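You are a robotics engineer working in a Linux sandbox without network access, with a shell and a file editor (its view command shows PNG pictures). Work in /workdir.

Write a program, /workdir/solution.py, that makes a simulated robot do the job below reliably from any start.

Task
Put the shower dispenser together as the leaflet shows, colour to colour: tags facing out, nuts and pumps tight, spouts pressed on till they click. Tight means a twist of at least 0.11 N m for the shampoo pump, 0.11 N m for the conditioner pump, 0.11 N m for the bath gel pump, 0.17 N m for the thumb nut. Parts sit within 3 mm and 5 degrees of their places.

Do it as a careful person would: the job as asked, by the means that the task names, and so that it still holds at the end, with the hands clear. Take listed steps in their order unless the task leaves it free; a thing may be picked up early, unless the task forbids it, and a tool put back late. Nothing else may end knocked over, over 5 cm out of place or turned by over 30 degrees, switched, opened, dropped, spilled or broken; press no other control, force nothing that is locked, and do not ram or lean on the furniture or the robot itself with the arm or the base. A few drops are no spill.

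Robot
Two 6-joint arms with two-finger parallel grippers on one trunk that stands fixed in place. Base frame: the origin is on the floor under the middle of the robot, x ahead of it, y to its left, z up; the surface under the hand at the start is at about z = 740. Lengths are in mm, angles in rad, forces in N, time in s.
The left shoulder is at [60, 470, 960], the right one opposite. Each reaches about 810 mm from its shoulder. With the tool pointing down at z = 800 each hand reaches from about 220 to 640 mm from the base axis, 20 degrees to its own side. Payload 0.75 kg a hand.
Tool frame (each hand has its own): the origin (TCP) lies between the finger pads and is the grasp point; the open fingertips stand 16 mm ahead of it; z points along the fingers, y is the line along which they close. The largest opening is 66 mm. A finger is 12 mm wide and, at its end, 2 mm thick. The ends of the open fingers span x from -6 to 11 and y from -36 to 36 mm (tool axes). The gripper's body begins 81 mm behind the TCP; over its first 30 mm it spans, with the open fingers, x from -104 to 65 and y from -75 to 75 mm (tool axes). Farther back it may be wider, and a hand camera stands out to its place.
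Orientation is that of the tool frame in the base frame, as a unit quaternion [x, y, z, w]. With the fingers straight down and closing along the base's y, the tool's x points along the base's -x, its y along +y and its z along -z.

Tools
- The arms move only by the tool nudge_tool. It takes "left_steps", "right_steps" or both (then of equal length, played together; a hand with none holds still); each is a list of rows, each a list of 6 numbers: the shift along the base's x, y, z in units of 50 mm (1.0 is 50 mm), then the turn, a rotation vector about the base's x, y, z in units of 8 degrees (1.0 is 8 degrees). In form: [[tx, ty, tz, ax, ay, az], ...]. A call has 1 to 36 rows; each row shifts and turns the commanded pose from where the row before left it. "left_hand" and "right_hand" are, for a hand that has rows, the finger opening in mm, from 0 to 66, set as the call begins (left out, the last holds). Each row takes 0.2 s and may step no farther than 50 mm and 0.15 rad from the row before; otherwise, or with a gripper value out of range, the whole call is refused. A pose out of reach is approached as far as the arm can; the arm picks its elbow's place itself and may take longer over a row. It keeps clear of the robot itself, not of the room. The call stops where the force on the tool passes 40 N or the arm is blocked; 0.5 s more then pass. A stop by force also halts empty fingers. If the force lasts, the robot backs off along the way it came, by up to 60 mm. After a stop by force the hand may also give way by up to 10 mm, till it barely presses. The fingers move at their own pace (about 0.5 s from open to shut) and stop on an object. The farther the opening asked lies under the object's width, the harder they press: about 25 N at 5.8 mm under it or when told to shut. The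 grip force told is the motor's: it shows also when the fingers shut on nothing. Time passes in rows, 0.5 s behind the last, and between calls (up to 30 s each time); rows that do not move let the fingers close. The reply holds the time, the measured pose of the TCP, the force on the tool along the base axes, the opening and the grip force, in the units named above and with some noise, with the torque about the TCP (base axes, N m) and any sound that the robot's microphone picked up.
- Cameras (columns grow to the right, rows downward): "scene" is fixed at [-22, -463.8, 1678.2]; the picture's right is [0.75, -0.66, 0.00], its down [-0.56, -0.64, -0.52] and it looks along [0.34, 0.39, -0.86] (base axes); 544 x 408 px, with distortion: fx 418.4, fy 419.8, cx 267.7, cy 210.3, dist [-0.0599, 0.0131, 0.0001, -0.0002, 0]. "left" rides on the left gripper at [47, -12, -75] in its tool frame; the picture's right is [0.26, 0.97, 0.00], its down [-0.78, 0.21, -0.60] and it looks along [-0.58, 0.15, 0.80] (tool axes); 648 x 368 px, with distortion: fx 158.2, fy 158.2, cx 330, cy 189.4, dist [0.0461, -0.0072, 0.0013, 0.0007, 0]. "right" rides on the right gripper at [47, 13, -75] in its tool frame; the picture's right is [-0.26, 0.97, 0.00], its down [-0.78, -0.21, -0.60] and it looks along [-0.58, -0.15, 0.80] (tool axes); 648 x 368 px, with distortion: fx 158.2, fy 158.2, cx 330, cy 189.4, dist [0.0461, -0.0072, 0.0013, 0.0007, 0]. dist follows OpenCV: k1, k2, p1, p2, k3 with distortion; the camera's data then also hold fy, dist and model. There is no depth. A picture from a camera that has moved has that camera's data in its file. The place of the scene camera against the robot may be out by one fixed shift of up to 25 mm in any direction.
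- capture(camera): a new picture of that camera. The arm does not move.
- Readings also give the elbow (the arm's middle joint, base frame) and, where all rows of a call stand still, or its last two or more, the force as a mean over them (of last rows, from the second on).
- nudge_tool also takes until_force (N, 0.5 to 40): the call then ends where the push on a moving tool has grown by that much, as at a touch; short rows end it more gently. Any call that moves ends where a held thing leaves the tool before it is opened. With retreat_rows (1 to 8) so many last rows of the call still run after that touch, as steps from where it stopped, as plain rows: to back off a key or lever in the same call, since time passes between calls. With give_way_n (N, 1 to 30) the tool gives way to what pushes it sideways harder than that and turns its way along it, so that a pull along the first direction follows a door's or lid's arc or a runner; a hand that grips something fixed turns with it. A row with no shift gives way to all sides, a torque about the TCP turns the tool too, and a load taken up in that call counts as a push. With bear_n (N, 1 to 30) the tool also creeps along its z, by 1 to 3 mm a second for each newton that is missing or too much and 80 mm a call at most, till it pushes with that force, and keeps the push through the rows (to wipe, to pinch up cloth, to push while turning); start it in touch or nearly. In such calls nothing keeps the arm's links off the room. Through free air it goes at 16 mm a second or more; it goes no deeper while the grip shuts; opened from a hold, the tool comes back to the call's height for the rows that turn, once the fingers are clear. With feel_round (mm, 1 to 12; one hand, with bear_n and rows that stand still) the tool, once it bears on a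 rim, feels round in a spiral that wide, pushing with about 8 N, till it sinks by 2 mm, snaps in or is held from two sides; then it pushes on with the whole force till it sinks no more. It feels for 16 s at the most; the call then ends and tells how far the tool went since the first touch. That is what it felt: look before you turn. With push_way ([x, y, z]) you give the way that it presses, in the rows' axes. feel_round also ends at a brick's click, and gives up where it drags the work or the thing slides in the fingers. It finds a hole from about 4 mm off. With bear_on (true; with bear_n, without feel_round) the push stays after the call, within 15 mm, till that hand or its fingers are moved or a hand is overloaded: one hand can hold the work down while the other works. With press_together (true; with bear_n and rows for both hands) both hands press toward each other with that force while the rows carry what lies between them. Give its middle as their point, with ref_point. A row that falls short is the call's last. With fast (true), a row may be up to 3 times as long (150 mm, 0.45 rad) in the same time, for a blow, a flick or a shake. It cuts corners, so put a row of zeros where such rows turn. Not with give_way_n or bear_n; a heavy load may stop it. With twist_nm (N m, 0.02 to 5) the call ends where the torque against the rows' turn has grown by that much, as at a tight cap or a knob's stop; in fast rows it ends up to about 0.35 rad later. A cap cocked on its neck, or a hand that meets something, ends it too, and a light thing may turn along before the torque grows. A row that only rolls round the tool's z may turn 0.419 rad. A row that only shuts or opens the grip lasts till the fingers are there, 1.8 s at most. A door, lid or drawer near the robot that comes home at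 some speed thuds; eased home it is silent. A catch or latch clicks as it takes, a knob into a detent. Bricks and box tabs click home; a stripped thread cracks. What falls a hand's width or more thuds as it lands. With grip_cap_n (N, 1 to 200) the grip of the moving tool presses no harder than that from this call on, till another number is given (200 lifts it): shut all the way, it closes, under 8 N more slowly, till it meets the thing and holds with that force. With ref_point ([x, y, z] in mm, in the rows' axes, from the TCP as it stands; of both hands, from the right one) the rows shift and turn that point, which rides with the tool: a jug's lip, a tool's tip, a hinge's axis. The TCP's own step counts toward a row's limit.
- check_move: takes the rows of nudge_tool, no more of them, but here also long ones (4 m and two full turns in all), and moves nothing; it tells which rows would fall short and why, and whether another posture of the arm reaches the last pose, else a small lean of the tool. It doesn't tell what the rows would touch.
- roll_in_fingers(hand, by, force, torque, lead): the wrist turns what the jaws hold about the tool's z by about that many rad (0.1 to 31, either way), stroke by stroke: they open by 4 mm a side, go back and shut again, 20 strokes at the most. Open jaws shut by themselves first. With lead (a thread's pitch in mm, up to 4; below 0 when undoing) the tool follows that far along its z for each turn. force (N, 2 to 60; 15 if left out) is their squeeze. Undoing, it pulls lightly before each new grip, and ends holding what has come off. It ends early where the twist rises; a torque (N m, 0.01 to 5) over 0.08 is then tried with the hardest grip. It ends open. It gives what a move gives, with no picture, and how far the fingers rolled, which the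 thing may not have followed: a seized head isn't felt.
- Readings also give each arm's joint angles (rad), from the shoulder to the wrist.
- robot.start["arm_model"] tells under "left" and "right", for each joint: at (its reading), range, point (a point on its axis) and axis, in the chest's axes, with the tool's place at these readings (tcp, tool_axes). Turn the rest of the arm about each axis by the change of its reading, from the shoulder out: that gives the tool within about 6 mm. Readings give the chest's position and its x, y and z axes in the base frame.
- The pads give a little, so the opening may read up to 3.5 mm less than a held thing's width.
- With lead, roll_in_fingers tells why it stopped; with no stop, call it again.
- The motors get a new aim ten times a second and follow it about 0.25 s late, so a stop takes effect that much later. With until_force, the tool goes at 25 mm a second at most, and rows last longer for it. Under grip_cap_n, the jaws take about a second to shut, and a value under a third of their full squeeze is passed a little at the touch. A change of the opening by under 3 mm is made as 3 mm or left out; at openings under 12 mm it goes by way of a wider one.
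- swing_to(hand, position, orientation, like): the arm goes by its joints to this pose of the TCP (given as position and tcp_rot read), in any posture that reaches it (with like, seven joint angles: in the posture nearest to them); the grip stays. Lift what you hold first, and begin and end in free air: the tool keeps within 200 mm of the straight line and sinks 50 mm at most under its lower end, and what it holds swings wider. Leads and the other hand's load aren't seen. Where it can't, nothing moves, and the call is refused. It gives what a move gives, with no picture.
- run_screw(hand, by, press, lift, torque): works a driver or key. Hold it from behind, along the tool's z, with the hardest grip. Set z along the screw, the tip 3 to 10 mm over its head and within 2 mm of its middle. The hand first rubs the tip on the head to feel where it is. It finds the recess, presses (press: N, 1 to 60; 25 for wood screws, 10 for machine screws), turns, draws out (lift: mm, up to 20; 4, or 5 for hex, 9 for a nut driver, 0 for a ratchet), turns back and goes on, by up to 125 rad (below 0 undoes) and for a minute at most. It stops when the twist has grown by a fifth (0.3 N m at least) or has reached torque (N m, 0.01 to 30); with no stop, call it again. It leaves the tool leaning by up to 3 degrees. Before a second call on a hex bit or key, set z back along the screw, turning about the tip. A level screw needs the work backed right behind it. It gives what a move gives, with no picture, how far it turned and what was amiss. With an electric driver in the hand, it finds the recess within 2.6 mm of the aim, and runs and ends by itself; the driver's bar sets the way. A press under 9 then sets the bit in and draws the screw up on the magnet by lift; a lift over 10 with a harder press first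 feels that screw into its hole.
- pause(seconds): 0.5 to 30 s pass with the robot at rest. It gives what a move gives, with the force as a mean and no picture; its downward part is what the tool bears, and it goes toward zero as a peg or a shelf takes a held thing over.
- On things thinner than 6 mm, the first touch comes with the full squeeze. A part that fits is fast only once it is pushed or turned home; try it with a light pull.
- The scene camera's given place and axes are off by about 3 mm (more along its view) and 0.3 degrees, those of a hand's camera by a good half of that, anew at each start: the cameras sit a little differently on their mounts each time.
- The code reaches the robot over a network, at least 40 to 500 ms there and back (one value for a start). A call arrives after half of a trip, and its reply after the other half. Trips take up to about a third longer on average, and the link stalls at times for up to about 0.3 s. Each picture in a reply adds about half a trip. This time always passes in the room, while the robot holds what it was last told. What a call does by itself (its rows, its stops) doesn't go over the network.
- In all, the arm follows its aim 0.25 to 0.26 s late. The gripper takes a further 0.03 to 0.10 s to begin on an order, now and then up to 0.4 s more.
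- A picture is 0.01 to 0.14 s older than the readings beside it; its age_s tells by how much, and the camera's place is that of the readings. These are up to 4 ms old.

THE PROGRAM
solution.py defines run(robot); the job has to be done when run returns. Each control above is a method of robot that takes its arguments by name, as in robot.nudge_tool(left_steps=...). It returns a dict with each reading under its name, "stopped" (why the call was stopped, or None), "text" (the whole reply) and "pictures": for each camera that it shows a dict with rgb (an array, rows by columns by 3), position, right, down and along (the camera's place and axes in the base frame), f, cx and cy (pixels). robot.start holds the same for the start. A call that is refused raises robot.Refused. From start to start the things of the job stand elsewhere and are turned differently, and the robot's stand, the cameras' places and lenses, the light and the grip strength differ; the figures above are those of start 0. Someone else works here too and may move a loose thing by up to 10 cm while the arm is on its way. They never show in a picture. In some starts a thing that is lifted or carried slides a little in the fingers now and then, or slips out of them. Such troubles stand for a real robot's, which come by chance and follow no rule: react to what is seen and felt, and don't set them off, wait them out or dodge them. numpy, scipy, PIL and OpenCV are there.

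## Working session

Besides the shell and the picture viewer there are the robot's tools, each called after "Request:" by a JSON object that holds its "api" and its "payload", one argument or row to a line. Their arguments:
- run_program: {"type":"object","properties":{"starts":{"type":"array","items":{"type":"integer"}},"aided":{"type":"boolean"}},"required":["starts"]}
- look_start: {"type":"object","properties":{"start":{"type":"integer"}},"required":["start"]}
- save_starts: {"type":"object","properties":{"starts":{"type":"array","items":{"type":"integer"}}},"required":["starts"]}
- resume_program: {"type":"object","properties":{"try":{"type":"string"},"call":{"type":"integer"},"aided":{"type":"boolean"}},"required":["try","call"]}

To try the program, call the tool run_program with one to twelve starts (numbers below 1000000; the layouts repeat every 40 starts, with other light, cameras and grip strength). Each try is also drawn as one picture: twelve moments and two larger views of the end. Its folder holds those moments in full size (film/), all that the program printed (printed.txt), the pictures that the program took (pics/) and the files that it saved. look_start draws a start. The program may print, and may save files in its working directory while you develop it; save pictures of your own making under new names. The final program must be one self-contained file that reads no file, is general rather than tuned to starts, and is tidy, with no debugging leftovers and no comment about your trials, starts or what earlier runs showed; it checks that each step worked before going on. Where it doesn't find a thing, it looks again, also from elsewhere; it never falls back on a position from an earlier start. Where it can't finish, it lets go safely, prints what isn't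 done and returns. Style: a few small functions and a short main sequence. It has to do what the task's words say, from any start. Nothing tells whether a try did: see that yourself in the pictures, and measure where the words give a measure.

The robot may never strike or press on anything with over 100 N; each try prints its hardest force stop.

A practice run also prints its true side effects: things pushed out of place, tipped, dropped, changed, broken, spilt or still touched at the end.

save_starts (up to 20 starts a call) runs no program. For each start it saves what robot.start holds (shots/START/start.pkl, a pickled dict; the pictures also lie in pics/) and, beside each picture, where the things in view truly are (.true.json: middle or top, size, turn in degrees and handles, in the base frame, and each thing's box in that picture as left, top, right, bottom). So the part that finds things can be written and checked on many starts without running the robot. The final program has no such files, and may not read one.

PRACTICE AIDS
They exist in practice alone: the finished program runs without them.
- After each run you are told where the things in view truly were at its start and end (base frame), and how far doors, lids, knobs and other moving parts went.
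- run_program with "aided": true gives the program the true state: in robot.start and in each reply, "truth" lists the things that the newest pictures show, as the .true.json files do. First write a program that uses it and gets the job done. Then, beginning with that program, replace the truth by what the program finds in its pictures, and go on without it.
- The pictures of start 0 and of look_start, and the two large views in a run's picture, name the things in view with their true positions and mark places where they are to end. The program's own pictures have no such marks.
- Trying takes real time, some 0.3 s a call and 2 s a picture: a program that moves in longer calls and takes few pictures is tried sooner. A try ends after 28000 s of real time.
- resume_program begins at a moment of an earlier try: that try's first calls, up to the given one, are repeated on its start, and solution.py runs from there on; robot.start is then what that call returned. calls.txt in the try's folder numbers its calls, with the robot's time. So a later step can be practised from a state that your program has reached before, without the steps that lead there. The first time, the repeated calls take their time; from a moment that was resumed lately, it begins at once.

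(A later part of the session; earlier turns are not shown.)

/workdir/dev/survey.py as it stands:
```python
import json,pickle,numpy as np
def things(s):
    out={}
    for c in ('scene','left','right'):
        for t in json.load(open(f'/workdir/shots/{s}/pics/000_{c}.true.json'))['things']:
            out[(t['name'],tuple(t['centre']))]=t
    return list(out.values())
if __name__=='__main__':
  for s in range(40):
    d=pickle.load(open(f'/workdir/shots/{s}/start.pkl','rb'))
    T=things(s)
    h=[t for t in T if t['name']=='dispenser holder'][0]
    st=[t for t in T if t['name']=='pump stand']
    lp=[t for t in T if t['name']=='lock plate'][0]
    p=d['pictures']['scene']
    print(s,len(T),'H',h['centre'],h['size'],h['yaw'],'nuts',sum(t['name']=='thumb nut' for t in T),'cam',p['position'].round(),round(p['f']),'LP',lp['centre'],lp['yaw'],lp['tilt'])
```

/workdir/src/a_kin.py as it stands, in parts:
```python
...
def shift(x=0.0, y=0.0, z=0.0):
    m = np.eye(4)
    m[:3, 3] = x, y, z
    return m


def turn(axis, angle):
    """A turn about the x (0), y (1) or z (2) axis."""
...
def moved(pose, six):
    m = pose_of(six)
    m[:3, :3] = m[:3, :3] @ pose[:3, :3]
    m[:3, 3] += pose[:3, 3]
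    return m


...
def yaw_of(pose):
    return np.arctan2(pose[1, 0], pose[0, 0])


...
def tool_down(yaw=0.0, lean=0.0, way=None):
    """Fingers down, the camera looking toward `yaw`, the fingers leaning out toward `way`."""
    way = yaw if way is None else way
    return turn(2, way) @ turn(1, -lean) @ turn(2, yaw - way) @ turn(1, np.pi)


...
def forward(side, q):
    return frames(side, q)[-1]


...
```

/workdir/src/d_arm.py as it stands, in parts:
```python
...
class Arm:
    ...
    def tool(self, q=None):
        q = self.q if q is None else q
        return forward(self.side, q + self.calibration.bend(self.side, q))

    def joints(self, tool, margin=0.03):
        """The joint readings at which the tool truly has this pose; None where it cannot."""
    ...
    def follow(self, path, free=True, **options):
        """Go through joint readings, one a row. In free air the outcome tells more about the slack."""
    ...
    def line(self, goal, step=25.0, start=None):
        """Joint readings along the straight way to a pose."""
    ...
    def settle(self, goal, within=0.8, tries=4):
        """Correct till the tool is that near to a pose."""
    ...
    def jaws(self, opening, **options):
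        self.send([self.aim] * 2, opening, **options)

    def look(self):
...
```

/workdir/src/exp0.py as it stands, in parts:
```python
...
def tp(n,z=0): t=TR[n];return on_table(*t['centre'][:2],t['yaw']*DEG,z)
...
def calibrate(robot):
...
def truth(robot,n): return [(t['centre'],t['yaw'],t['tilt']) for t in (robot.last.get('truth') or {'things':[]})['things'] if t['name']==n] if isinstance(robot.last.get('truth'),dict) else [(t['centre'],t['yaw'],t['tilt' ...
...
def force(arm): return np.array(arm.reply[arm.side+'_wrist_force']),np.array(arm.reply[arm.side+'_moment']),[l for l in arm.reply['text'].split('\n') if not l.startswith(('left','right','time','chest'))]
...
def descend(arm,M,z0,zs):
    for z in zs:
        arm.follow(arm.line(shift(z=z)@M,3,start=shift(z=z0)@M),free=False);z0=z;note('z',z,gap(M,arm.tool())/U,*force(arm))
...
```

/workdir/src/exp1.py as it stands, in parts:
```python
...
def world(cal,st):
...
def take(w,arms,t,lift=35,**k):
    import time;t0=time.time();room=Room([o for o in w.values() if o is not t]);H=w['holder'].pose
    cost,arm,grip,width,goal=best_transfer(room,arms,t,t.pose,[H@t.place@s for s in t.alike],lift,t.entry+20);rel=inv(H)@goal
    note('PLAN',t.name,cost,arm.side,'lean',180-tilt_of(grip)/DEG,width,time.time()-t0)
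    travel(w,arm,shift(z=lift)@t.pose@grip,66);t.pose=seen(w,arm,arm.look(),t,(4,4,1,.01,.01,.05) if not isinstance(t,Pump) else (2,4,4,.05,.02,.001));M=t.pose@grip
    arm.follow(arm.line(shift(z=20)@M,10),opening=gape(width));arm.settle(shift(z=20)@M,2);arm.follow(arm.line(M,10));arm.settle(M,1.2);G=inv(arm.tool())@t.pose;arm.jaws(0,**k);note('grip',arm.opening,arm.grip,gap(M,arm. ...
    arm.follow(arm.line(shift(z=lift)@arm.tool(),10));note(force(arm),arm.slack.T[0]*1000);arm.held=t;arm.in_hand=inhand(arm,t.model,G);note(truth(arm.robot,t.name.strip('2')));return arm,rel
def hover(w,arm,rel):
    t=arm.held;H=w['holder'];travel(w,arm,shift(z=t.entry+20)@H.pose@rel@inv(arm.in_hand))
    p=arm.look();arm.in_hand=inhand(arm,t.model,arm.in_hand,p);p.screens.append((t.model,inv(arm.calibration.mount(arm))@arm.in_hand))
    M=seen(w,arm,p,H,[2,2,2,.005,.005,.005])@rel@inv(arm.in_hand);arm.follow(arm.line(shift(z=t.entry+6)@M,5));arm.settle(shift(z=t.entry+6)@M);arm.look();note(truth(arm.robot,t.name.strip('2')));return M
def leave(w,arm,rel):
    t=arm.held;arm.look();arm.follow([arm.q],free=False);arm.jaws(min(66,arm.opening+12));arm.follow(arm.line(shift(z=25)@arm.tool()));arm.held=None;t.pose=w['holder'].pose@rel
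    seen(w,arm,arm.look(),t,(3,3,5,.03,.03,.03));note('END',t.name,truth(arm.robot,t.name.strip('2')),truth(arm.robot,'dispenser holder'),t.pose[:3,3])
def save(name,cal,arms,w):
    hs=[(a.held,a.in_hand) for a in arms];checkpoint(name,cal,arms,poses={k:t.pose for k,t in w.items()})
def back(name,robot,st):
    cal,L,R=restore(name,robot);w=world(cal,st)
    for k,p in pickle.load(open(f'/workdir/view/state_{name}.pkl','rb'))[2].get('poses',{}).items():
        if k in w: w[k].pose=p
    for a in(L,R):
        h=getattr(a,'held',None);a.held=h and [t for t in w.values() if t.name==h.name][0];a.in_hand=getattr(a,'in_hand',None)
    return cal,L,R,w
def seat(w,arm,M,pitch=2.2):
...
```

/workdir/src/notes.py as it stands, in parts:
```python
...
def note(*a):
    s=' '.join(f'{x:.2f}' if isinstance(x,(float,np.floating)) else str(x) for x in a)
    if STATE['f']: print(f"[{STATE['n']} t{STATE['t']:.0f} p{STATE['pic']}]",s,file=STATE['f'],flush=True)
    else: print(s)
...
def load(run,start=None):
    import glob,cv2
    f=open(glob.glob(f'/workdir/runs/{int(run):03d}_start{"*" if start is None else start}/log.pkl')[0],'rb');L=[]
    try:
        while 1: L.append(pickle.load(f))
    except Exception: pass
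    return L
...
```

View /workdir/start0/pics/000_scene.png

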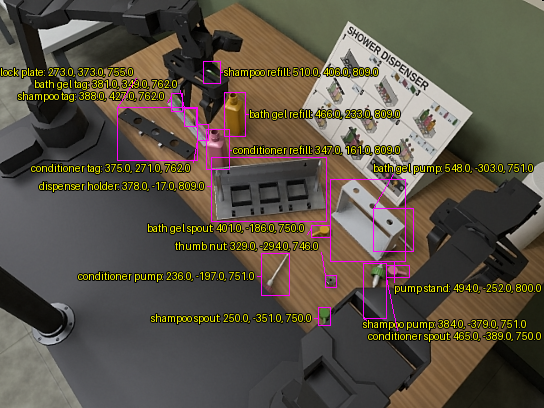

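```bash
cd /workdir/src; cat > exp.py <<'E'
from exp1 import *
def fix(w,arm,rel,M,name,period=90,e=None):
    t=arm.held;e=t.entry+6 if e is None else e
    for k in range(2):
        arm.look();tr=truth(arm.robot,name);G=tp('dispenser holder')@rel
        c,yaw,tilt=min(tr,key=lambda a:norm(np.array(a[0])-G[:3,3]))
        d=G[:2,3]-c[:2];dy=((yaw_of(G)/DEG-yaw+period/2)%period-period/2)*DEG if period else 0;note('fix',d,dy/DEG,tilt)
        if norm(d)<1 and abs(dy)<1.2*DEG: break
        M=moved(M,np.r_[d,0,0,0,dy]);arm.follow(arm.line(shift(z=e)@M,5));arm.settle(shift(z=e)@M)
    return M
def run(robot):
    cal,L,R=calibrate(robot);w=world(cal,3)
    for k in('taggreen','tagpink','tagyellow','refillgreen','refillpink','refillyellow','plate'):
        t=w[k];arm,rel=take(w,[L],t);M=hover(w,arm,rel)
        if 'refill' in k: M=fix(w,arm,rel,M,t.name)
        seat(w,arm,M);leave(w,arm,rel)
    save('plate',cal,(L,R),w)
    t=w['nut'];arm,rel=take(w,[L,R],t);M=hover(w,arm,rel);save('nuthover',cal,(L,R),w)
    descend(arm,M,16,[12,9,6,3]);arm.look();note(truth(robot,'thumb nut'))
    for k in range(3):
        arm.take(robot.roll_in_fingers(hand=arm.side,by=12,force=20,torque=.22,lead=1));note(gap(M,arm.tool())/U,arm.opening,force(arm));arm.look();note(truth(robot,'thumb nut'))
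E
python3 -c "
import sys;sys.path.insert(0,'../dev')
from survey import things
for t in things(3): print(t['name'],t['centre'],t['yaw'],t.get('tilt'),t.get('size'))"
```

```text
dispenser holder [392.0, -30.0, 809.0] -88.0 0 [290.0, 110.0, 138.0]
shampoo refill [534.0, 307.0, 809.0] -105.0 0 [46.0, 46.0, 138.0]
shampoo tag [416.0, 359.0, 762.0] -112.0 0 [50.0, 5.0, 34.0]
conditioner refill [553.0, -21.0, 809.0] 81.0 0 [46.0, 46.0, 138.0]
conditioner tag [358.0, 215.0, 762.0] -112.0 0 [50.0, 5.0, 34.0]
bath gel refill [528.0, 154.0, 809.0] 64.0 0 [46.0, 46.0, 138.0]
bath gel tag [387.0, 287.0, 762.0] -112.0 0 [50.0, 5.0, 34.0]
lock plate [276.0, 266.0, 755.0] -85.0 0 [284.0, 44.0, 6.0]
shampoo pump [554.0, -160.0, 751.0] -162.0 83 [33.0, 33.0, 146.0]
shampoo spout [314.0, -464.0, 750.0] -21.0 0 [25.0, 51.0, 20.0]
conditioner pump [320.0, -212.0, 754.0] -38.0 87 [33.0, 33.0, 146.0]
conditioner spout [601.0, -341.0, 750.0] -151.0 0 [25.0, 51.0, 20.0]
bath gel pump [399.0, -525.0, 751.0] 158.0 83 [33.0, 33.0, 146.0]
bath gel spout [494.0, -493.0, 750.0] 67.0 0 [25.0, 51.0, 20.0]
thumb nut [284.0, 42.0, 746.0] -151.0 0 [25.0, 24.0, 12.0]
thumb nut [381.0, -224.0, 746.0] -113.0 0 [25.0, 24.0, 12.0]
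```

Request:
{"api": "run_program", "payload": {
  "starts": [3],
  "aided": true
}}

```text
start 3: the program ran to its end; ended at 404 s after 248 calls; force stops 0; side effects: none; picture: runs/016_start3/film.png
truly, at the start (base frame, mm): dispenser holder middle [392.0, -30.0, 809.0], turned -88.0 degrees; shampoo refill middle [534.0, 307.0, 809.0], turned -105.0 degrees; shampoo tag middle [416.0, 359.0, 762.0], turned -112.0 degrees; conditioner refill middle [553.0, -21.0, 809.0], turned 81.0 degrees; conditioner tag middle [358.0, 215.0, 762.0], turned -112.0 degrees; bath gel refill middle [528.0, 154.0, 809.0], turned 64.0 degrees; bath gel tag middle [387.0, 287.0, 762.0], turned -112.0 degrees; lock plate middle [276.0, 266.0, 755.0], turned -85.0 degrees; shampoo pump middle [554.0, -160.0, 751.0], turned -162.0 degrees; shampoo spout middle [314.0, -464.0, 750.0], turned -21.0 degrees; conditioner pump middle [320.0, -212.0, 754.0], turned -38.0 degrees; conditioner spout middle [601.0, -341.0, 750.0], turned -151.0 degrees; bath gel pump middle [399.0, -525.0, 751.0], turned 158.0 degrees; bath gel spout middle [494.0, -493.0, 750.0], turned 67.0 degrees; thumb nut middle [284.0, 42.0, 746.0], turned -151.0 degrees; thumb nut middle [381.0, -224.0, 746.0], turned -113.0 degrees
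truly, at the end (base frame, mm): dispenser holder middle [392.0, -30.0, 809.0], turned -88.0 degrees; shampoo refill middle [395.0, 45.0, 817.0], turned -180.0 degrees; shampoo tag middle [344.0, 43.0, 765.0], turned -88.0 degrees; conditioner refill middle [397.0, -30.0, 817.0], turned 94.0 degrees; conditioner tag middle [346.0, -33.0, 765.0], turned -88.0 degrees; bath gel refill middle [399.0, -105.0, 817.0], turned -1.0 degrees; bath gel tag middle [348.0, -108.0, 765.0], turned -88.0 degrees; lock plate middle [398.0, -31.0, 864.0], turned 92.0 degrees; shampoo pump middle [554.0, -160.0, 751.0], turned -162.0 degrees; shampoo spout middle [314.0, -464.0, 750.0], turned -21.0 degrees; conditioner pump middle [320.0, -212.0, 754.0], turned -38.0 degrees; conditioner spout middle [601.0, -341.0, 750.0], turned -151.0 degrees; bath gel pump middle [399.0, -525.0, 751.0], turned 158.0 degrees; bath gel spout middle [494.0, -493.0, 750.0], turned 67.0 degrees; thumb nut middle [393.0, 98.0, 879.0], turned 55.0 degrees; thumb nut middle [381.0, -224.0, 746.0], turned -113.0 degrees
```

```bash
cd /workdir; cut -c1-260 runs/016_start3/notes.txt | grep -E 'fix|seat|PLAN|CHECK' ; cut -c1-420 runs/016_start3/notes.txt | sed -n '/CHECKPOINT plate/,$p'
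```

```text
[32 t53 p15] PLAN shampoo tag 1.47 left lean 0.00 5 0.11
[54 t87 p19] seat -1 0
[60 t94 p21] PLAN conditioner tag 1.11 left lean 0.00 5 0.01
[73 t114 p25] seat 0 0
[79 t121 p27] PLAN bath gel tag 1.99 left lean 20.00 5 0.01
[109 t166 p31] seat 0 -1
[115 t172 p33] PLAN shampoo refill 0.91 left lean 0.00 24 0.13
[131 t196 p38] fix [ 2.38 -1.84] 1.00 1
[135 t201 p39] fix [0.38 1.16] -0.00 1
[137 t205 p39] seat 0 0
[143 t212 p41] PLAN conditioner refill 2.68 left lean 40.00 24 0.02
[159 t233 p46] fix [6.   1.21] -1.00 0
[162 t236 p47] fix [-1.   -0.79] 0.00 0
[164 t240 p47] seat 0 0
[170 t246 p49] PLAN bath gel refill 2.13 left lean 30.00 24 0.06
[185 t266 p54] fix [ 0.61 -0.74] 2.00 1
[189 t271 p55] fix [ 0.61 -0.74] 0.00 1
[190 t273 p55] seat 0 0
[196 t280 p57] PLAN lock plate 2.21 left lean 10.00 44 0.09
[219 t320 p61] seat 0 0
[225 t327 p63] CHECKPOINT plate
[225 t327 p63] PLAN thumb nut 2.49 left lean 0.00 24 0.57
[237 t345 p67] CHECKPOINT nuthover
[225 t327 p63] CHECKPOINT plate
[225 t327 p63] PLAN thumb nut 2.49 left lean 0.00 24 0.57
[227 t332 p64] seen thumb nut 0.87 68 [-0.25 -0.9  -0.02  0.02 -0.05 -0.  ]
[228 t334 p64] settle 0 [-0.5   1.52  0.26 -0.15 -0.1   0.02]
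[230 t336 p64] settle 1 [-0.43  0.67  1.11 -0.04 -0.04  0.02]
[231 t338 p64] grip 23.40 24.10 [ 0.13 -0.97 -0.61 -0.04  0.07  0.12]
[232 t340 p64] (array([-0.1, -0.3, -4.1]), array([-0.12, -0.09,  0.  ]), []) [ -2.35  -3.06 -15.63  -1.36  11.26   0.01]
[233 t340 p65] inhand 0.72 58 [-0.07 -0.88  0.98  0.93 -0.48 -0.01]
[233 t340 p65] [([284.0, 39.0, 783.0], -151.0, 0), ([381.0, -224.0, 746.0], -113.0, 0)]
[235 t343 p66] inhand 0.69 55 [ 0.3  -0.1  -0.08 -0.19 -0.33  0.  ]
[235 t343 p66] seen dispenser holder 0.90 256 [-0.85 -0.59 -0.57  0.03 -0.03 -0.12]
[236 t345 p66] settle 0 [ 0.01 -0.05 -0.37  0.02  0.02  0.01]
[237 t345 p67] [([394.0, 97.0, 889.0], -128.0, 1), ([381.0, -224.0, 746.0], -113.0, 0)]
[237 t345 p67] CHECKPOINT nuthover
[238 t347 p67] z 12 [ 0.07 -0.15 12.26 -0.02 -0.02 -0.02] [ 0.9 -0.7  0.3] [0.08 0.14 0.03] []
[239 t348 p67] z 9 [-0.44  0.45  9.36 -0.02 -0.01 -0.02] [ 1.7 -0.8  2.4] [0.1  0.1  0.02] []
[240 t350 p67] z 6 [-0.85  0.35  6.96  0.09  0.05 -0.03] [-1.6  0.  11.9] [0.13 0.17 0.02] []
[241 t351 p67] z 3 [-0.75  0.25  6.96 -0.    0.01 -0.03] [-1.5  1.2 16.4] [ 0.19  0.26 -0.04] []
[242 t351 p68] [([393.0, 98.0, 879.0], -123.0, 0), ([381.0, -224.0, 746.0], -113.0, 0)]
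[243 t398 p68] [ 0.17 -1.87 20.84  0.46 -0.94 -1.39] 0.00 (array([-0.4, -0.1,  0.5]), array([0.  , 0.05, 0.02]), ['fingers rolled: 3.176', 'strokes: 3', 'stopped: the grip shut on nothing'])
[244 t398 p69] [([393.0, 98.0, 879.0], 55.0, 0), ([381.0, -224.0, 746.0], -113.0, 0)]
[245 t401 p69] [ 0.17 -1.87 20.74  0.46 -0.94 -1.39] 0.00 (array([-0.2,  1.1, -0.4]), array([-0.03,  0.07,  0.01]), ['fingers rolled: 0.0', 'strokes: 0', 'stopped: the jaws are shut, and hold nothing'])
[246 t401 p70] [([393.0, 98.0, 879.0], 55.0, 0), ([381.0, -224.0, 746.0], -113.0, 0)]
[247 t404 p70] [ 0.17 -1.87 20.74  0.47 -0.96 -1.4 ] 0.00 (array([-0.2,  0.5,  0.3]), array([ 0.01,  0.05, -0.01]), ['fingers rolled: 0.0', 'strokes: 0', 'stopped: the jaws are shut, and hold nothing'])
[248 t404 p71] [([393.0, 98.0, 879.0], 55.0, 0), ([381.0, -224.0, 746.0], -113.0, 0)]
```

```bash
cd /workdir/src; cp exp.py exp2.py; cat > exp.py <<'E'
from exp2 import *
def roll(arm,by,step=.4,**o):
    n=int(abs(by)/step)+1;z=forward(arm.side,arm.aim)[:3,2]
    if 'opening' in o: o[arm.side+'_hand']=o.pop('opening')
    q0=arm.q.copy()
    arm.take(arm.robot.nudge_tool(**{arm.side+'_steps':[[0,0,0,*(z*by/n/8/DEG)]]*n},**o));arm.aim[5]+=by
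    note('roll',by,arm.q-q0,arm.tool()[:3,3],arm.opening,arm.grip,*force(arm))
def run(robot):
    cal,L,R,w=back('nuthover',robot,3);arm=L;M=shift(z=-16)@arm.tool()
    descend(arm,M,16,[9,7]);note(arm.q)
    for k in range(9):
        roll(arm,2.9-arm.aim[5],.3,twist_nm=.25)
        st=arm.reply['stopped'];arm.look();note(truth(robot,'thumb nut'))
        if st: break
        arm.jaws(34);roll(arm,-5.8);arm.jaws(0)
    for k in range(2):
        arm.take(robot.pause(seconds=1));note(*force(arm))
    for k in range(4):
        roll(arm,.1,.05);arm.look();note(truth(robot,'thumb nut'))
E
```

```text
(no output)
```

Request:
{"api": "resume_program", "payload": {
  "try": "016_start3",
  "call": 237,
  "aided": true
}}

```text
start 3: the program ran to its end; ended at 449 s after 51 calls; force stops 0; side effects: dp nut0 is still touched; picture: runs/017_start3/film.png
truly, at the start (base frame, mm): dispenser holder middle [392.0, -30.0, 809.0], turned -88.0 degrees; shampoo refill middle [534.0, 307.0, 809.0], turned -105.0 degrees; shampoo tag middle [416.0, 359.0, 762.0], turned -112.0 degrees; conditioner refill middle [553.0, -21.0, 809.0], turned 81.0 degrees; conditioner tag middle [358.0, 215.0, 762.0], turned -112.0 degrees; bath gel refill middle [528.0, 154.0, 809.0], turned 64.0 degrees; bath gel tag middle [387.0, 287.0, 762.0], turned -112.0 degrees; lock plate middle [276.0, 266.0, 755.0], turned -85.0 degrees; shampoo pump middle [554.0, -160.0, 751.0], turned -162.0 degrees; shampoo spout middle [314.0, -464.0, 750.0], turned -21.0 degrees; conditioner pump middle [320.0, -212.0, 754.0], turned -38.0 degrees; conditioner spout middle [601.0, -341.0, 750.0], turned -151.0 degrees; bath gel pump middle [399.0, -525.0, 751.0], turned 158.0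 degrees; bath gel spout middle [494.0, -493.0, 750.0], turned 67.0 degrees; thumb nut middle [284.0, 42.0, 746.0], turned -151.0 degrees; thumb nut middle [381.0, -224.0, 746.0], turned -113.0 degrees
truly, at the end (base frame, mm): dispenser holder middle [392.0, -31.0, 809.0], turned -88.0 degrees; shampoo refill middle [395.0, 45.0, 817.0], turned -180.0 degrees; shampoo tag middle [344.0, 43.0, 765.0], turned -88.0 degrees; conditioner refill middle [397.0, -31.0, 817.0], turned 94.0 degrees; conditioner tag middle [346.0, -33.0, 765.0], turned -88.0 degrees; bath gel refill middle [399.0, -105.0, 817.0], turned 0.0 degrees; bath gel tag middle [348.0, -108.0, 765.0], turned -88.0 degrees; lock plate middle [398.0, -30.0, 865.0], turned 92.0 degrees; shampoo pump middle [554.0, -160.0, 751.0], turned -162.0 degrees; shampoo spout middle [314.0, -464.0, 750.0], turned -21.0 degrees; conditioner pump middle [320.0, -212.0, 754.0], turned -38.0 degrees; conditioner spout middle [601.0, -341.0, 750.0], turned -151.0 degrees; bath gel pump middle [399.0, -525.0, 751.0], turned 158.0 degrees; bath gel spout middle [494.0, -493.0, 750.0], turned 67.0 degrees; thumb nut middle [393.0, 98.0, 874.0], turned -136.0 degrees; thumb nut middle [381.0, -224.0, 746.0], turned -113.0 degrees
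```

```bash
cd /workdir; cut -c1-420 runs/017_start3/notes.txt
```

```text
[3 t350 p-1] z 9 [-0.62 -0.1   9.19 -0.   -0.03 -0.02] [ 1.  -1.   2.5] [0.07 0.13 0.02] []
[4 t352 p-1] z 7 [-0.73 -0.    7.79  0.07 -0.04  0.04] [ 0.8 -0.3  6.1] [ 0.04  0.2  -0.01] []
[4 t352 p-1] [-0.84  0.59  1.27 -0.01  1.29 -0.02]
[5 t354 p-1] roll 2.92 [ 0.01 -0.    0.01 -0.01  0.01  2.92] [392.62 100.75 889.97] 23.10 24.00 [-8.   8.3  9.2] [-0.05 -0.02  0.04] []
[6 t354 p0] [([394.0, 98.0, 879.0], 73.0, 1), ([381.0, -224.0, 746.0], -113.0, 0)]
[8 t360 p0] roll -5.80 [-0.    0.    0.    0.   -0.01 -5.78] [394.01  97.94 886.55] 33.90 0.10 [-0.6 -0.2  1.7] [0.05 0.08 0.01] []
[10 t366 p0] roll 5.80 [ 0.    0.    0.    0.   -0.    5.78] [394.31  98.34 885.16] 22.80 24.20 [ 1.1 -1.6  3.3] [0.21 0.06 0.05] []
[11 t366 p1] [([393.0, 98.0, 878.0], 109.0, 0), ([381.0, -224.0, 746.0], -113.0, 0)]
[13 t373 p1] roll -5.80 [-0.   -0.    0.    0.    0.   -5.78] [393.61  98.84 885.07] 33.90 0.00 [-1.2  0.8  1.1] [ 0.13  0.04 -0.03] []
[15 t379 p1] roll 5.80 [-0.    0.    0.    0.   -0.    5.78] [393.81  98.55 883.97] 22.80 23.90 [-2.5  2.8  0.5] [ 0.03 -0.18  0.04] []
[16 t379 p2] [([393.0, 98.0, 877.0], 144.0, 0), ([381.0, -224.0, 746.0], -113.0, 0)]
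[18 t385 p2] roll -5.80 [-0.    0.   -0.    0.    0.01 -5.78] [393.51  99.05 883.77] 33.90 0.00 [-2.3  2.1 -0.7] [ 0.08 -0.01 -0.01] []
[20 t391 p2] roll 5.80 [-0.    0.    0.    0.   -0.    5.79] [393.41  98.95 883.28] 22.80 24.10 [-1.7  1.2  0.3] [0.26 0.03 0.03] []
[21 t391 p3] [([393.0, 98.0, 876.0], -180.0, 0), ([381.0, -224.0, 746.0], -113.0, 0)]
[23 t396 p3] roll -5.80 [-0.   -0.   -0.   -0.   -0.   -5.78] [393.81  98.25 883.77] 33.90 0.10 [ 2.8 -2.2  0. ] [ 0.13  0.09 -0.01] []
[25 t403 p3] roll 5.80 [ 0.   -0.    0.    0.   -0.01  5.79] [394.5   98.35 883.06] 22.80 23.90 [-1.1  1.2  0.1] [-0.02 -0.15  0.02] []
[26 t403 p4] [([393.0, 98.0, 875.0], -142.0, 0), ([381.0, -224.0, 746.0], -113.0, 0)]
[28 t409 p4] roll -5.80 [-0.  -0.   0.   0.   0.  -5.8] [393.21  98.75 883.27] 33.90 0.00 [ 0.8 -0.6  0.9] [ 0.1   0.12 -0.01] []
[30 t416 p4] roll 5.80 [ 0.   -0.    0.    0.   -0.01  5.78] [393.91  98.75 883.17] 22.80 23.20 [ 0.1 -0.4  1.9] [ 0.06 -0.08  0.05] []
[31 t416 p5] [([393.0, 98.0, 874.0], -107.0, 0), ([381.0, -224.0, 746.0], -113.0, 0)]
[33 t421 p5] roll -5.80 [-0.    0.   -0.   -0.    0.   -5.78] [394.11  98.45 883.47] 33.90 0.10 [0.7 0.5 0. ] [ 0.01 -0.01 -0.01] []
[35 t428 p5] roll 5.80 [ 0.    0.   -0.    0.    0.    5.78] [394.4   98.55 883.27] 22.80 24.00 [ 0.2 -2.8  2.4] [0.14 0.02 0.06] []
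[36 t428 p6] [([393.0, 98.0, 874.0], -71.0, 0), ([381.0, -224.0, 746.0], -113.0, 0)]
[38 t434 p6] roll -5.80 [-0.   -0.   -0.    0.    0.   -5.79] [394.2   98.55 883.66] 33.90 0.10 [ 2.2 -2.3  0.6] [0.09 0.12 0.  ] []
[40 t438 p6] roll 5.80 [-0.01  0.   -0.    0.    0.01  1.5 ] [389.83  97.35 883.68] 23.10 23.80 [-0.8 -0.5  1.9] [ 0.09  0.23 -0.13] ['stopped in row 7 (left hand): the torque grew by the amount asked; the commanded pose is now the measured one']
[41 t438 p7] [([393.0, 98.0, 873.0], -131.0, 0), ([381.0, -224.0, 746.0], -113.0, 0)]
[42 t440 p7] [-1.6  0.   0.6] [ 0.08  0.09 -0.1 ] []
[43 t442 p7] [-1.8  0.8  2. ] [ 0.03  0.05 -0.03] []
[44 t443 p7] roll 0.10 [ 0.    0.   -0.   -0.    0.    0.08] [389.22  97.16 883.67] 22.80 24.00 [-3.6  1.   5.4] [-0.22 -0.04  0.18] []
[45 t443 p8] [([393.0, 98.0, 873.0], -131.0, 0), ([381.0, -224.0, 746.0], -113.0, 0)]
[46 t445 p8] roll 0.10 [ 0.    0.   -0.    0.    0.    0.09] [388.33  97.05 883.47] 22.40 23.90 [-4.8  1.5  9.3] [ 0.04 -0.11  0.21] []
[47 t445 p9] [([393.0, 98.0, 873.0], -132.0, 0), ([381.0, -224.0, 746.0], -113.0, 0)]
[48 t447 p9] roll 0.10 [ 0.   0.  -0.  -0.   0.   0.1] [387.52  97.45 883.56] 22.40 24.30 [-7.3  4.7  8. ] [-0.06 -0.15  0.27] []
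[49 t447 p10] [([393.0, 98.0, 874.0], -133.0, 0), ([381.0, -224.0, 746.0], -113.0, 0)]
[50 t449 p10] roll 0.10 [ 0.   0.  -0.   0.   0.   0.1] [386.93  97.75 883.67] 22.00 23.80 [-9.   6.4  5. ] [-0.11 -0.12  0.3 ] []
[51 t449 p11] [([393.0, 98.0, 874.0], -136.0, 0), ([381.0, -224.0, 746.0], -113.0, 0)]
```

```bash
cd /workdir/src; cat > exp3.py <<'E'
from exp2 import *
def roll(arm,by,step=.4,quiet=False,**o):
    n=int(abs(by)/step)+1;z=forward(arm.side,arm.aim)[:3,2]
    if 'opening' in o: o[arm.side+'_hand']=o.pop('opening')
    q0=arm.q.copy();still=o.pop('still',0)
    arm.take(arm.robot.nudge_tool(**{arm.side+'_steps':[[0,0,0,*(z*by/n/8/DEG)]]*n+[[0]*6]*still},**o));arm.aim[5]+=by
    if arm.reply['stopped']: arm.aim=arm.q+arm.sag(arm.q)+arm.slack[:,0]
    if not quiet: note('roll',by,(arm.q-q0)[5],arm.tool()[:3,3],arm.opening,arm.grip,*force(arm))
E
cat > exp.py <<'E'
from exp3 import *
def run(robot):
    cal,L,R,w=back('nuthover',robot,3);arm=L;M=shift(z=-16)@arm.tool()
    descend(arm,M,16,[9,7]);note(arm.q,arm.in_hand[:3,3])
    for k in range(7):
        roll(arm,2.9-arm.aim[5],.4);arm.look();note(truth(robot,'thumb nut')[0])
        arm.jaws(34);roll(arm,-5.8 if k<5 else -5.2 if k==5 else -5,quiet=True);arm.jaws(0)
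    save('snug',cal,(L,R),w)
    for k in range(40):
        roll(arm,.06,.03,still=3);arm.look();note(truth(robot,'thumb nut')[0])
        if norm((arm.tool()-M)[:2,3])>4: break
E
```

```text
(no output)
```

Request:
{"api": "resume_program", "payload": {
  "try": "016_start3",
  "call": 237,
  "aided": true
}}

```text
start 3: the program ran to its end; ended at 520 s after 119 calls; force stops 0; side effects: dp plate is still touched; dp nut0 is still touched; picture: runs/018_start3/film.png
truly, at the start (base frame, mm): dispenser holder middle [392.0, -30.0, 809.0], turned -88.0 degrees; shampoo refill middle [534.0, 307.0, 809.0], turned -105.0 degrees; shampoo tag middle [416.0, 359.0, 762.0], turned -112.0 degrees; conditioner refill middle [553.0, -21.0, 809.0], turned 81.0 degrees; conditioner tag middle [358.0, 215.0, 762.0], turned -112.0 degrees; bath gel refill middle [528.0, 154.0, 809.0], turned 64.0 degrees; bath gel tag middle [387.0, 287.0, 762.0], turned -112.0 degrees; lock plate middle [276.0, 266.0, 755.0], turned -85.0 degrees; shampoo pump middle [554.0, -160.0, 751.0], turned -162.0 degrees; shampoo spout middle [314.0, -464.0, 750.0], turned -21.0 degrees; conditioner pump middle [320.0, -212.0, 754.0], turned -38.0 degrees; conditioner spout middle [601.0, -341.0, 750.0], turned -151.0 degrees; bath gel pump middle [399.0, -525.0, 751.0], turned 158.0 degrees; bath gel spout middle [494.0, -493.0, 750.0], turned 67.0 degrees; thumb nut middle [284.0, 42.0, 746.0], turned -151.0 degrees; thumb nut middle [381.0, -224.0, 746.0], turned -113.0 degrees
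truly, at the end (base frame, mm): dispenser holder middle [392.0, -31.0, 809.0], turned -88.0 degrees; shampoo refill middle [395.0, 45.0, 817.0], turned -180.0 degrees; shampoo tag middle [344.0, 42.0, 765.0], turned -88.0 degrees; conditioner refill middle [397.0, -31.0, 817.0], turned 94.0 degrees; conditioner tag middle [346.0, -33.0, 765.0], turned -88.0 degrees; bath gel refill middle [399.0, -105.0, 817.0], turned 0.0 degrees; bath gel tag middle [348.0, -108.0, 765.0], turned -88.0 degrees; lock plate middle [397.0, -29.0, 864.0], turned 92.0 degrees; shampoo pump middle [554.0, -160.0, 751.0], turned -162.0 degrees; shampoo spout middle [314.0, -464.0, 750.0], turned -21.0 degrees; conditioner pump middle [320.0, -212.0, 754.0], turned -38.0 degrees; conditioner spout middle [601.0, -341.0, 750.0], turned -151.0 degrees; bath gel pump middle [399.0, -525.0, 751.0], turned 158.0 degrees; bath gel spout middle [494.0, -493.0, 750.0], turned 67.0 degrees; thumb nut middle [393.0, 98.0, 873.0], turned -172.0 degrees; thumb nut middle [381.0, -224.0, 746.0], turned -113.0 degrees
```

```bash
cd /workdir; cut -c1-220 runs/018_start3/notes.txt | sed 's/^\[[^]]*\] //' | awk '/^roll/{printf "%s ",$0;next}{print}'
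```

```text
z 9 [-0.52 -0.1   9.29 -0.05 -0.07 -0.02] [ 0.5 -0.5  1.3] [0.08 0.13 0.  ] []
z 7 [-0.33  0.1   7.69 -0.02 -0.14  0.03] [ 1.7 -1.6  8. ] [0.05 0.17 0.02] []
[-0.84  0.58  1.27 -0.01  1.28 -0.02] [ 3.18 -0.58 16.  ]
roll 2.92 2.91 [392.82 100.55 889.88] 23.10 24.20 [-7.7  8.7 11.3] [-0.04  0.04  0.04] [] ([394.0, 98.0, 879.0], 73.0, 1)
roll 5.80 5.79 [394.01  98.44 885.07] 22.80 24.20 [-2.5  2.1  0.2] [ 0.01 -0.19  0.04] [] ([393.0, 98.0, 878.0], 109.0, 0)
roll 5.80 5.78 [394.31  98.65 883.67] 23.10 24.20 [ 1.4 -1.7  5. ] [0.19 0.   0.  ] [] ([393.0, 98.0, 877.0], 144.0, 0)
roll 5.80 5.78 [394.    98.65 882.97] 22.80 23.80 [ 0.8 -1.   2.8] [ 0.11 -0.02  0.04] [] ([393.0, 98.0, 876.0], -179.0, 0)
roll 5.80 5.78 [394.1   98.65 883.17] 22.80 24.30 [-0.9  0.1  0.1] [ 0.14 -0.07 -0.01] [] ([393.0, 98.0, 875.0], -143.0, 0)
roll 5.80 5.78 [393.81  98.95 883.28] 22.80 24.30 [ 2.5 -2.2  9.2] [0.19 0.04 0.04] [] ([393.0, 98.0, 874.0], -108.0, 0)
roll 5.20 5.18 [394.01  98.75 883.18] 23.10 23.80 [ 2.2 -2.3  8.5] [0.16 0.13 0.06] [] ([393.0, 98.0, 874.0], -36.0, 0)
CHECKPOINT snug
roll 0.06 0.05 [393.41  99.35 883.48] 23.10 24.20 [-4.   3.8  0. ] [-0.18 -0.23  0.01] [] ([393.0, 98.0, 874.0], -38.0, 0)
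roll 0.06 0.06 [393.41  99.26 883.49] 23.10 23.90 [-3.2  4.2  1.3] [-0.21 -0.23  0.02] [] ([393.0, 98.0, 874.0], -42.0, 0)
roll 0.06 0.07 [393.51  99.25 883.39] 23.10 24.60 [-1.9  0.4  2.8] [-0.08 -0.19  0.07] [] ([393.0, 98.0, 874.0], -46.0, 0)
roll 0.06 0.07 [393.51  99.25 883.38] 23.10 23.80 [-4.4  4.2  0.5] [-0.22 -0.18  0.07] [] ([393.0, 98.0, 874.0], -49.0, 0)
roll 0.06 0.07 [393.51  99.25 883.38] 23.10 23.70 [-2.9  1.5  3.1] [-0.16 -0.11  0.03] [] ([393.0, 98.0, 874.0], -53.0, 0)
roll 0.06 0.06 [393.51  99.25 883.38] 23.10 23.90 [-3.9  4.9  0.6] [-0.17 -0.09  0.04] [] ([393.0, 98.0, 874.0], -56.0, 0)
roll 0.06 0.07 [393.51  99.26 883.39] 23.10 23.80 [-1.5  0.9  3.4] [-0.06 -0.06  0.05] [] ([393.0, 98.0, 874.0], -60.0, 0)
roll 0.06 0.06 [393.52  99.26 883.39] 23.10 23.90 [-3.   3.9  0.8] [-0.08 -0.03  0.04] [] ([393.0, 98.0, 874.0], -63.0, 0)
roll 0.06 0.06 [393.51  99.15 883.29] 23.10 23.90 [-4.5  4.5  1.4] [-0.15 -0.09  0.07] [] ([393.0, 98.0, 874.0], -67.0, 0)
roll 0.06 0.06 [393.52  99.16 883.29] 23.10 23.80 [-3.7  4.7  1.6] [-0.23 -0.1   0.05] [] ([393.0, 98.0, 874.0], -70.0, 0)
roll 0.06 0.06 [393.52  99.15 883.3 ] 23.10 24.00 [-1.   1.8  3.2] [-0.1   0.01  0.04] [] ([393.0, 98.0, 874.0], -73.0, 0)
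roll 0.06 0.06 [393.52  99.15 883.3 ] 23.10 23.60 [ 0.9 -1.6  4.4] [-0.02  0.07  0.06] [] ([393.0, 98.0, 874.0], -77.0, 0)
roll 0.06 0.07 [393.62  99.15 883.29] 23.10 23.80 [ 0.7 -2.   5.8] [0.02 0.08 0.03] [] ([393.0, 98.0, 874.0], -80.0, 0)
roll 0.06 0.06 [393.62  99.15 883.29] 23.10 24.20 [-4.1  4.6  2.3] [-0.15 -0.07  0.02] [] ([393.0, 98.0, 874.0], -84.0, 0)
roll 0.06 0.06 [393.62  99.15 883.29] 23.10 24.30 [-1.5  1.2  2.3] [-0.12  0.02  0.04] [] ([393.0, 98.0, 874.0], -87.0, 0)
roll 0.06 0.06 [393.62  99.15 883.19] 23.10 24.00 [-0.4  1.9  3. ] [-0.07  0.02  0.03] [] ([393.0, 98.0, 874.0], -91.0, 0)
roll 0.06 0.06 [393.62  99.05 883.19] 23.10 24.20 [-4.3  4.8  0.7] [-0.04 -0.02  0.07] [] ([393.0, 98.0, 874.0], -94.0, 0)
roll 0.06 0.06 [393.62  99.15 883.19] 23.10 23.90 [-1.5  0.5  3.4] [0.   0.03 0.05] [] ([393.0, 98.0, 874.0], -98.0, 0)
roll 0.06 0.06 [393.62  99.05 883.19] 23.10 23.70 [-1.6  2.6  3.2] [-0.33 -0.01  0.05] [] ([393.0, 98.0, 874.0], -101.0, 0)
roll 0.06 0.07 [393.61  99.05 883.19] 23.10 23.80 [-0.4  0.5  2.6] [0.04 0.04 0.06] [] ([393.0, 98.0, 874.0], -105.0, 0)
roll 0.06 0.06 [393.61  99.05 883.18] 23.10 24.20 [-2.   0.   2.4] [0.   0.06 0.07] [] ([393.0, 98.0, 873.0], -109.0, 0)
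roll 0.06 0.06 [393.62  99.05 883.09] 23.10 23.80 [-0.3  0.7  1.6] [0.03 0.06 0.1 ] [] ([393.0, 98.0, 873.0], -112.0, 0)
roll 0.06 0.06 [393.61  99.05 883.08] 23.10 24.50 [-1.1  0.4  1.1] [-0.01  0.08  0.03] [] ([393.0, 98.0, 873.0], -116.0, 0)
roll 0.06 0.06 [393.61  99.05 883.08] 23.10 24.30 [-1.4 -0.3  1.9] [0.01 0.03 0.07] [] ([393.0, 98.0, 873.0], -119.0, 0)
roll 0.06 0.06 [393.61  99.05 883.08] 23.10 24.00 [-1.6  0.5  3.3] [0.04 0.03 0.07] [] ([393.0, 98.0, 873.0], -122.0, 0)
roll 0.06 0.06 [393.7   99.05 883.07] 23.10 24.20 [ 0.4 -0.2  3.5] [-0.19  0.04  0.06] [] ([393.0, 98.0, 873.0], -126.0, 0)
roll 0.06 0.06 [393.6   99.05 883.07] 23.10 24.30 [-1.5  0.7  1.4] [-0.03 -0.02  0.08] [] ([393.0, 98.0, 873.0], -129.0, 0)
roll 0.06 0.06 [393.6   99.05 882.97] 23.10 23.60 [-1.2  0.9  1.3] [-0.03  0.02  0.13] [] ([393.0, 98.0, 873.0], -133.0, 0)
roll 0.06 0.06 [393.6   98.95 882.97] 23.10 23.80 [ 1.1 -2.3  1.6] [0.07 0.07 0.16] [] ([393.0, 98.0, 873.0], -136.0, 0)
roll 0.06 0.06 [393.6   98.95 882.97] 23.10 24.00 [-3.9  2.6  0.2] [ 0.06 -0.02  0.11] [] ([393.0, 98.0, 873.0], -139.0, 0)
roll 0.06 0.06 [393.6   98.95 882.97] 22.80 23.90 [ 0.7 -2.4  2.9] [0.11 0.04 0.13] [] ([393.0, 98.0, 873.0], -142.0, 0)
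roll 0.06 0.06 [393.61  99.05 882.87] 22.80 24.20 [ 1.7 -3.1  3. ] [0.16 0.02 0.15] [] ([393.0, 98.0, 873.0], -146.0, 0)
roll 0.06 0.07 [393.61  99.05 882.87] 22.80 23.30 [-0.3 -0.6  1.1] [ 0.07 -0.02  0.14] [] ([393.0, 98.0, 873.0], -149.0, 0)
roll 0.06 0.06 [393.6   98.95 882.87] 22.80 24.40 [-1.9  0.3  1.4] [ 0.05 -0.07  0.1 ] [] ([393.0, 98.0, 873.0], -153.0, 0)
roll 0.06 0.06 [393.61  98.95 882.88] 22.80 24.10 [-0.8 -0.4  1.1] [ 0.08 -0.02  0.18] [] ([393.0, 98.0, 873.0], -156.0, 0)
roll 0.06 0.06 [393.61  98.95 882.77] 23.10 24.10 [-1.3 -0.3 -0.4] [0.08 0.07 0.14] [] ([393.0, 98.0, 873.0], -159.0, 0)
roll 0.06 0.06 [393.6   98.95 882.76] 23.10 24.00 [-0.4  0.9  1.1] [ 0.1  -0.12  0.19] [] ([393.0, 98.0, 873.0], -163.0, 0)
roll 0.06 0.06 [393.6   98.85 882.77] 23.10 24.00 [-1.4  0.6  0.4] [0.01 0.01 0.15] [] ([393.0, 98.0, 873.0], -166.0, 0)
roll 0.06 0.06 [393.6   98.85 882.67] 23.10 24.00 [-3.   0.5  1.3] [ 0.03 -0.2   0.21] [] ([393.0, 98.0, 873.0], -169.0, 0)
roll 0.06 0.06 [393.5   98.85 882.67] 23.10 23.80 [-1.8  0.4  0.9] [ 0.01 -0.07  0.2 ] [] ([393.0, 98.0, 873.0], -172.0, 0)
```

```bash
cd /workdir/src; tail -2 ../runs/018_start3/calls.txt; grep -n snug ../runs/018_start3/notes.txt; cat > exp.py <<'E'
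from exp3 import *
def run(robot):
    cal,L,R,w=back('snug',robot,3);arm=L;M=arm.tool()
    for k in range(40):
        roll(arm,.06,.03,still=3);arm.look();note(truth(robot,'thumb nut')[0])
        if norm((arm.tool()-M)[:2,3])>4: break
E
```

```text
355 519.8 s nudge_tool
356 520.1 s capture
18:[39 t424 p6] CHECKPOINT snug
```

Request:
{"api": "resume_program", "payload": {
  "try": "018_start3",
  "call": 356,
  "aided": true
}}

```text
start 3: the program ran to its end; ended at 567 s after 38 calls; force stops 0; side effects: dp plate is still touched; dp nut0 is still touched; picture: runs/019_start3/film.png
truly, at the start (base frame, mm): dispenser holder middle [392.0, -30.0, 809.0], turned -88.0 degrees; shampoo refill middle [534.0, 307.0, 809.0], turned -105.0 degrees; shampoo tag middle [416.0, 359.0, 762.0], turned -112.0 degrees; conditioner refill middle [553.0, -21.0, 809.0], turned 81.0 degrees; conditioner tag middle [358.0, 215.0, 762.0], turned -112.0 degrees; bath gel refill middle [528.0, 154.0, 809.0], turned 64.0 degrees; bath gel tag middle [387.0, 287.0, 762.0], turned -112.0 degrees; lock plate middle [276.0, 266.0, 755.0], turned -85.0 degrees; shampoo pump middle [554.0, -160.0, 751.0], turned -162.0 degrees; shampoo spout middle [314.0, -464.0, 750.0], turned -21.0 degrees; conditioner pump middle [320.0, -212.0, 754.0], turned -38.0 degrees; conditioner spout middle [601.0, -341.0, 750.0], turned -151.0 degrees; bath gel pump middle [399.0, -525.0, 751.0], turned 158.0 degrees; bath gel spout middle [494.0, -493.0, 750.0], turned 67.0 degrees; thumb nut middle [284.0, 42.0, 746.0], turned -151.0 degrees; thumb nut middle [381.0, -224.0, 746.0], turned -113.0 degrees
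truly, at the end (base frame, mm): dispenser holder middle [392.0, -31.0, 809.0], turned -88.0 degrees; shampoo refill middle [395.0, 45.0, 817.0], turned -180.0 degrees; shampoo tag middle [344.0, 42.0, 765.0], turned -88.0 degrees; conditioner refill middle [397.0, -31.0, 817.0], turned 94.0 degrees; conditioner tag middle [346.0, -33.0, 765.0], turned -88.0 degrees; bath gel refill middle [399.0, -105.0, 817.0], turned 0.0 degrees; bath gel tag middle [348.0, -108.0, 765.0], turned -88.0 degrees; lock plate middle [397.0, -30.0, 864.0], turned 91.0 degrees; shampoo pump middle [554.0, -160.0, 751.0], turned -162.0 degrees; shampoo spout middle [314.0, -464.0, 750.0], turned -21.0 degrees; conditioner pump middle [320.0, -212.0, 754.0], turned -38.0 degrees; conditioner spout middle [601.0, -341.0, 750.0], turned -151.0 degrees; bath gel pump middle [399.0, -525.0, 751.0], turned 158.0 degrees; bath gel spout middle [494.0, -493.0, 750.0], turned 67.0 degrees; thumb nut middle [393.0, 97.0, 873.0], turned 150.0 degrees; thumb nut middle [381.0, -224.0, 746.0], turned -113.0 degrees
```

```bash
cd /workdir; cut -c1-220 runs/019_start3/notes.txt | sed 's/^\[[^]]*\] //' | awk '/^roll/{printf "%s ",$0;next}{print}'
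```

```text
roll 0.06 0.06 [393.41  98.65 882.67] 23.10 24.00 [-2.4  1.2  1.3] [-0.01 -0.06  0.2 ] [] ([393.0, 97.0, 873.0], -176.0, 0)
roll 0.06 0.06 [393.5   98.65 882.66] 23.10 24.20 [-3.5  1.4  3.1] [-0.03 -0.21  0.21] [] ([393.0, 97.0, 873.0], -179.0, 0)
roll 0.06 0.05 [393.4   98.65 882.66] 23.10 23.50 [-2.4  1.1  1.8] [-0.02 -0.11  0.2 ] [] ([393.0, 97.0, 873.0], 178.0, 0)
roll 0.06 0.06 [393.4   98.65 882.66] 23.10 23.70 [-0.4 -1.1  2.7] [ 0.15 -0.03  0.22] [] ([393.0, 97.0, 873.0], 175.0, 0)
roll 0.06 0.06 [393.4   98.75 882.66] 23.10 23.80 [ 0.7 -1.9  2.9] [0.11 0.03 0.24] [] ([393.0, 97.0, 873.0], 171.0, 0)
roll 0.06 0.07 [393.29  98.85 882.76] 23.10 23.80 [-2.7  1.1  1. ] [ 0.04 -0.18  0.22] [] ([393.0, 97.0, 873.0], 168.0, 0)
roll 0.06 0.05 [393.39  98.95 882.75] 23.10 23.80 [-2.1  2.   1.4] [ 0.   -0.26  0.31] [] ([393.0, 97.0, 873.0], 166.0, 0)
roll 0.06 0.06 [393.39  99.05 882.76] 23.10 24.50 [-5.   3.9  0.2] [-0.1  -0.31  0.27] [] ([393.0, 97.0, 873.0], 163.0, 0)
roll 0.06 0.06 [393.39  99.05 882.86] 23.40 23.80 [-4.8  4.4 -0.5] [-0.12 -0.28  0.25] [] ([393.0, 97.0, 873.0], 160.0, 0)
roll 0.06 0.06 [393.69  99.26 882.76] 23.40 23.60 [-0.7  0.9  4.5] [ 0.23 -0.05  0.23] [] ([393.0, 97.0, 873.0], 157.0, 0)
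roll 0.06 0.07 [393.88  99.76 882.75] 23.40 24.40 [-1.5  0.   4.1] [ 0.23 -0.07  0.24] [] ([393.0, 97.0, 873.0], 156.0, 0)
roll 0.06 0.05 [393.78 100.36 882.86] 23.40 23.70 [-2.5  3.4  1. ] [-0.09 -0.2   0.22] [] ([393.0, 97.0, 873.0], 155.0, 0)
roll 0.06 0.06 [394.08 100.76 882.86] 23.80 24.20 [-1.8  1.6  4.6] [ 0.12 -0.2   0.23] [] ([393.0, 97.0, 873.0], 154.0, 0)
roll 0.06 0.06 [394.47 101.06 882.86] 23.80 24.30 [-1.5  1.8  4.6] [ 0.1  -0.22  0.21] [] ([393.0, 97.0, 873.0], 153.0, 0)
roll 0.06 0.07 [394.87 101.56 882.86] 23.40 24.10 [0.3 1.9 4. ] [ 0.08 -0.02  0.06] [] ([393.0, 97.0, 873.0], 152.0, 0)
roll 0.06 0.06 [395.46 101.87 882.86] 23.40 23.50 [0.  1.1 3.6] [ 0.18 -0.07  0.23] [] ([393.0, 97.0, 873.0], 151.0, 0)
roll 0.06 0.06 [395.96 102.17 882.86] 23.10 24.00 [0.  3.  2.6] [ 0.11 -0.03  0.19] [] ([393.0, 97.0, 873.0], 151.0, 0)
roll 0.06 0.07 [396.46 102.77 883.27] 22.80 24.20 [-3.7  5.6  1. ] [-0.01 -0.21  0.14] [] ([393.0, 97.0, 873.0], 150.0, 0)
```

```bash
cd /workdir/src; ls ../runs/00*/ | head -60; python3 - <<'E'
import notes,pickle,glob,numpy as np
for f in sorted(glob.glob('../runs/00*/log.pkl')):
    fh=open(f,'rb');L=[]
    try:
        while 1: L.append(pickle.load(fh))
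    except Exception: pass
    if len(L)==1: L=L[0]
    def walk(o):
        if isinstance(o,dict):
            if 'left_grasp_force' in o: yield o['left_grasp_force'],o['right_grasp_force']
            else:
                for v in o.values(): yield from walk(v)
        elif isinstance(o,(list,tuple)):
            for v in o: yield from walk(v)
    g=np.array(list(walk(L)));print(f,len(g),[np.percentile(c[c>5],[10,50,90]) if (c>5).any() else None for c in g.T] if len(g) else '')
E
```

```text
../runs/002_start1/:
pics

../runs/004_start0/:
calls.txt
film
film.png
pics
printed.txt
solution.py

../runs/005_start3/:
calls.txt
film
film.png
log.pkl
pics
printed.txt
solution.py

../runs/006_start44/:
calls.txt
film
film.png
log.pkl
pics
printed.txt
solution.py

../runs/006_start50/:
calls.txt
film
film.png
log.pkl
pics
printed.txt
solution.py

../runs/006_start71/:
calls.txt
film
film.png
log.pkl
pics
printed.txt
solution.py

../runs/007_start50/:
calls.txt
film
film.png
out.txt
pics
printed.txt
solution.py

../runs/008_start43/:
calls.txt
film
film.png
../runs/005_start3/log.pkl 164 [None, None]
../runs/006_start44/log.pkl 176 [array([20.6, 20.6, 20.6]), array([20.6, 20.6, 20.6])]
../runs/006_start50/log.pkl 175 [array([25.6, 25.6, 25.6]), array([25.7, 25.7, 25.7])]
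../runs/006_start71/log.pkl 176 [array([18.1, 18.1, 18.1]), array([18., 18., 18.])]
```

```bash
cd /workdir/src; cat >> exp3.py <<'E'
def arc(arm,N,grip,a0,a1,step,**o):
    n=int(abs(a1-a0)/step)+1
    arm.follow([arm.joints(N@turn(2,a)@grip) for a in np.linspace(a0,a1,n+1)[1:]],**o)
def nutyaw(arm,k=0,name='thumb nut'):
    arm.robot.capture(camera=arm.side);return truth(arm.robot,name)[k]
E
cat > exp.py <<'E'
from exp3 import *
def run(robot):
    cal,L,R,w=back('snug',robot,3);arm=L;N=shift(393.6,98.7,867)@turn(2,-.84)
    def ang(): return (-105-nutyaw(arm)[1]+150)%360-150
    for lean,h,depth,step,size in [(0,8,7,.06,.5),(0,8,7,.14,.5),(40,7,6,.08,.5),(60,8,8,.08,.5),(60,8,8,.14,.8)]:
        grip=shift(z=h)@tool_down(0,lean*DEG)@shift(0,0,depth-16)
        arm.jaws(36);arm.follow(arm.line(shift(z=25)@arm.tool()));go(arm,shift(z=25)@N@grip);arm.follow(arm.line(N@grip,8));arm.settle(N@grip);a=0
        while ang()>45:
            arc(arm,N,grip,a,-.3,.14);arm.settle(N@turn(2,-.3)@grip);arm.jaws(0,grip_cap_n=200);arc(arm,N,grip,-.3,.3,.1,free=False);arm.jaws(36);a=.3;note('loosen',ang())
        note('TECH',lean,step,size,ang());last=-99;stall=0
        for k in range(14):
            arc(arm,N,grip,a,size/2,.14);arm.settle(N@turn(2,size/2)@grip);arm.jaws(0,grip_cap_n=17.5);arc(arm,N,grip,size/2,-size/2,step,free=False);a=-size/2
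            now=ang();note('ang',now,(inv(arm.tool())@N@shift(z=6))[:3,3],arm.opening,arm.grip,*force(arm));arm.jaws(36)
            stall+=now-last<3;last=now
            if stall>=3: break
E
```

```text
(no output)
```

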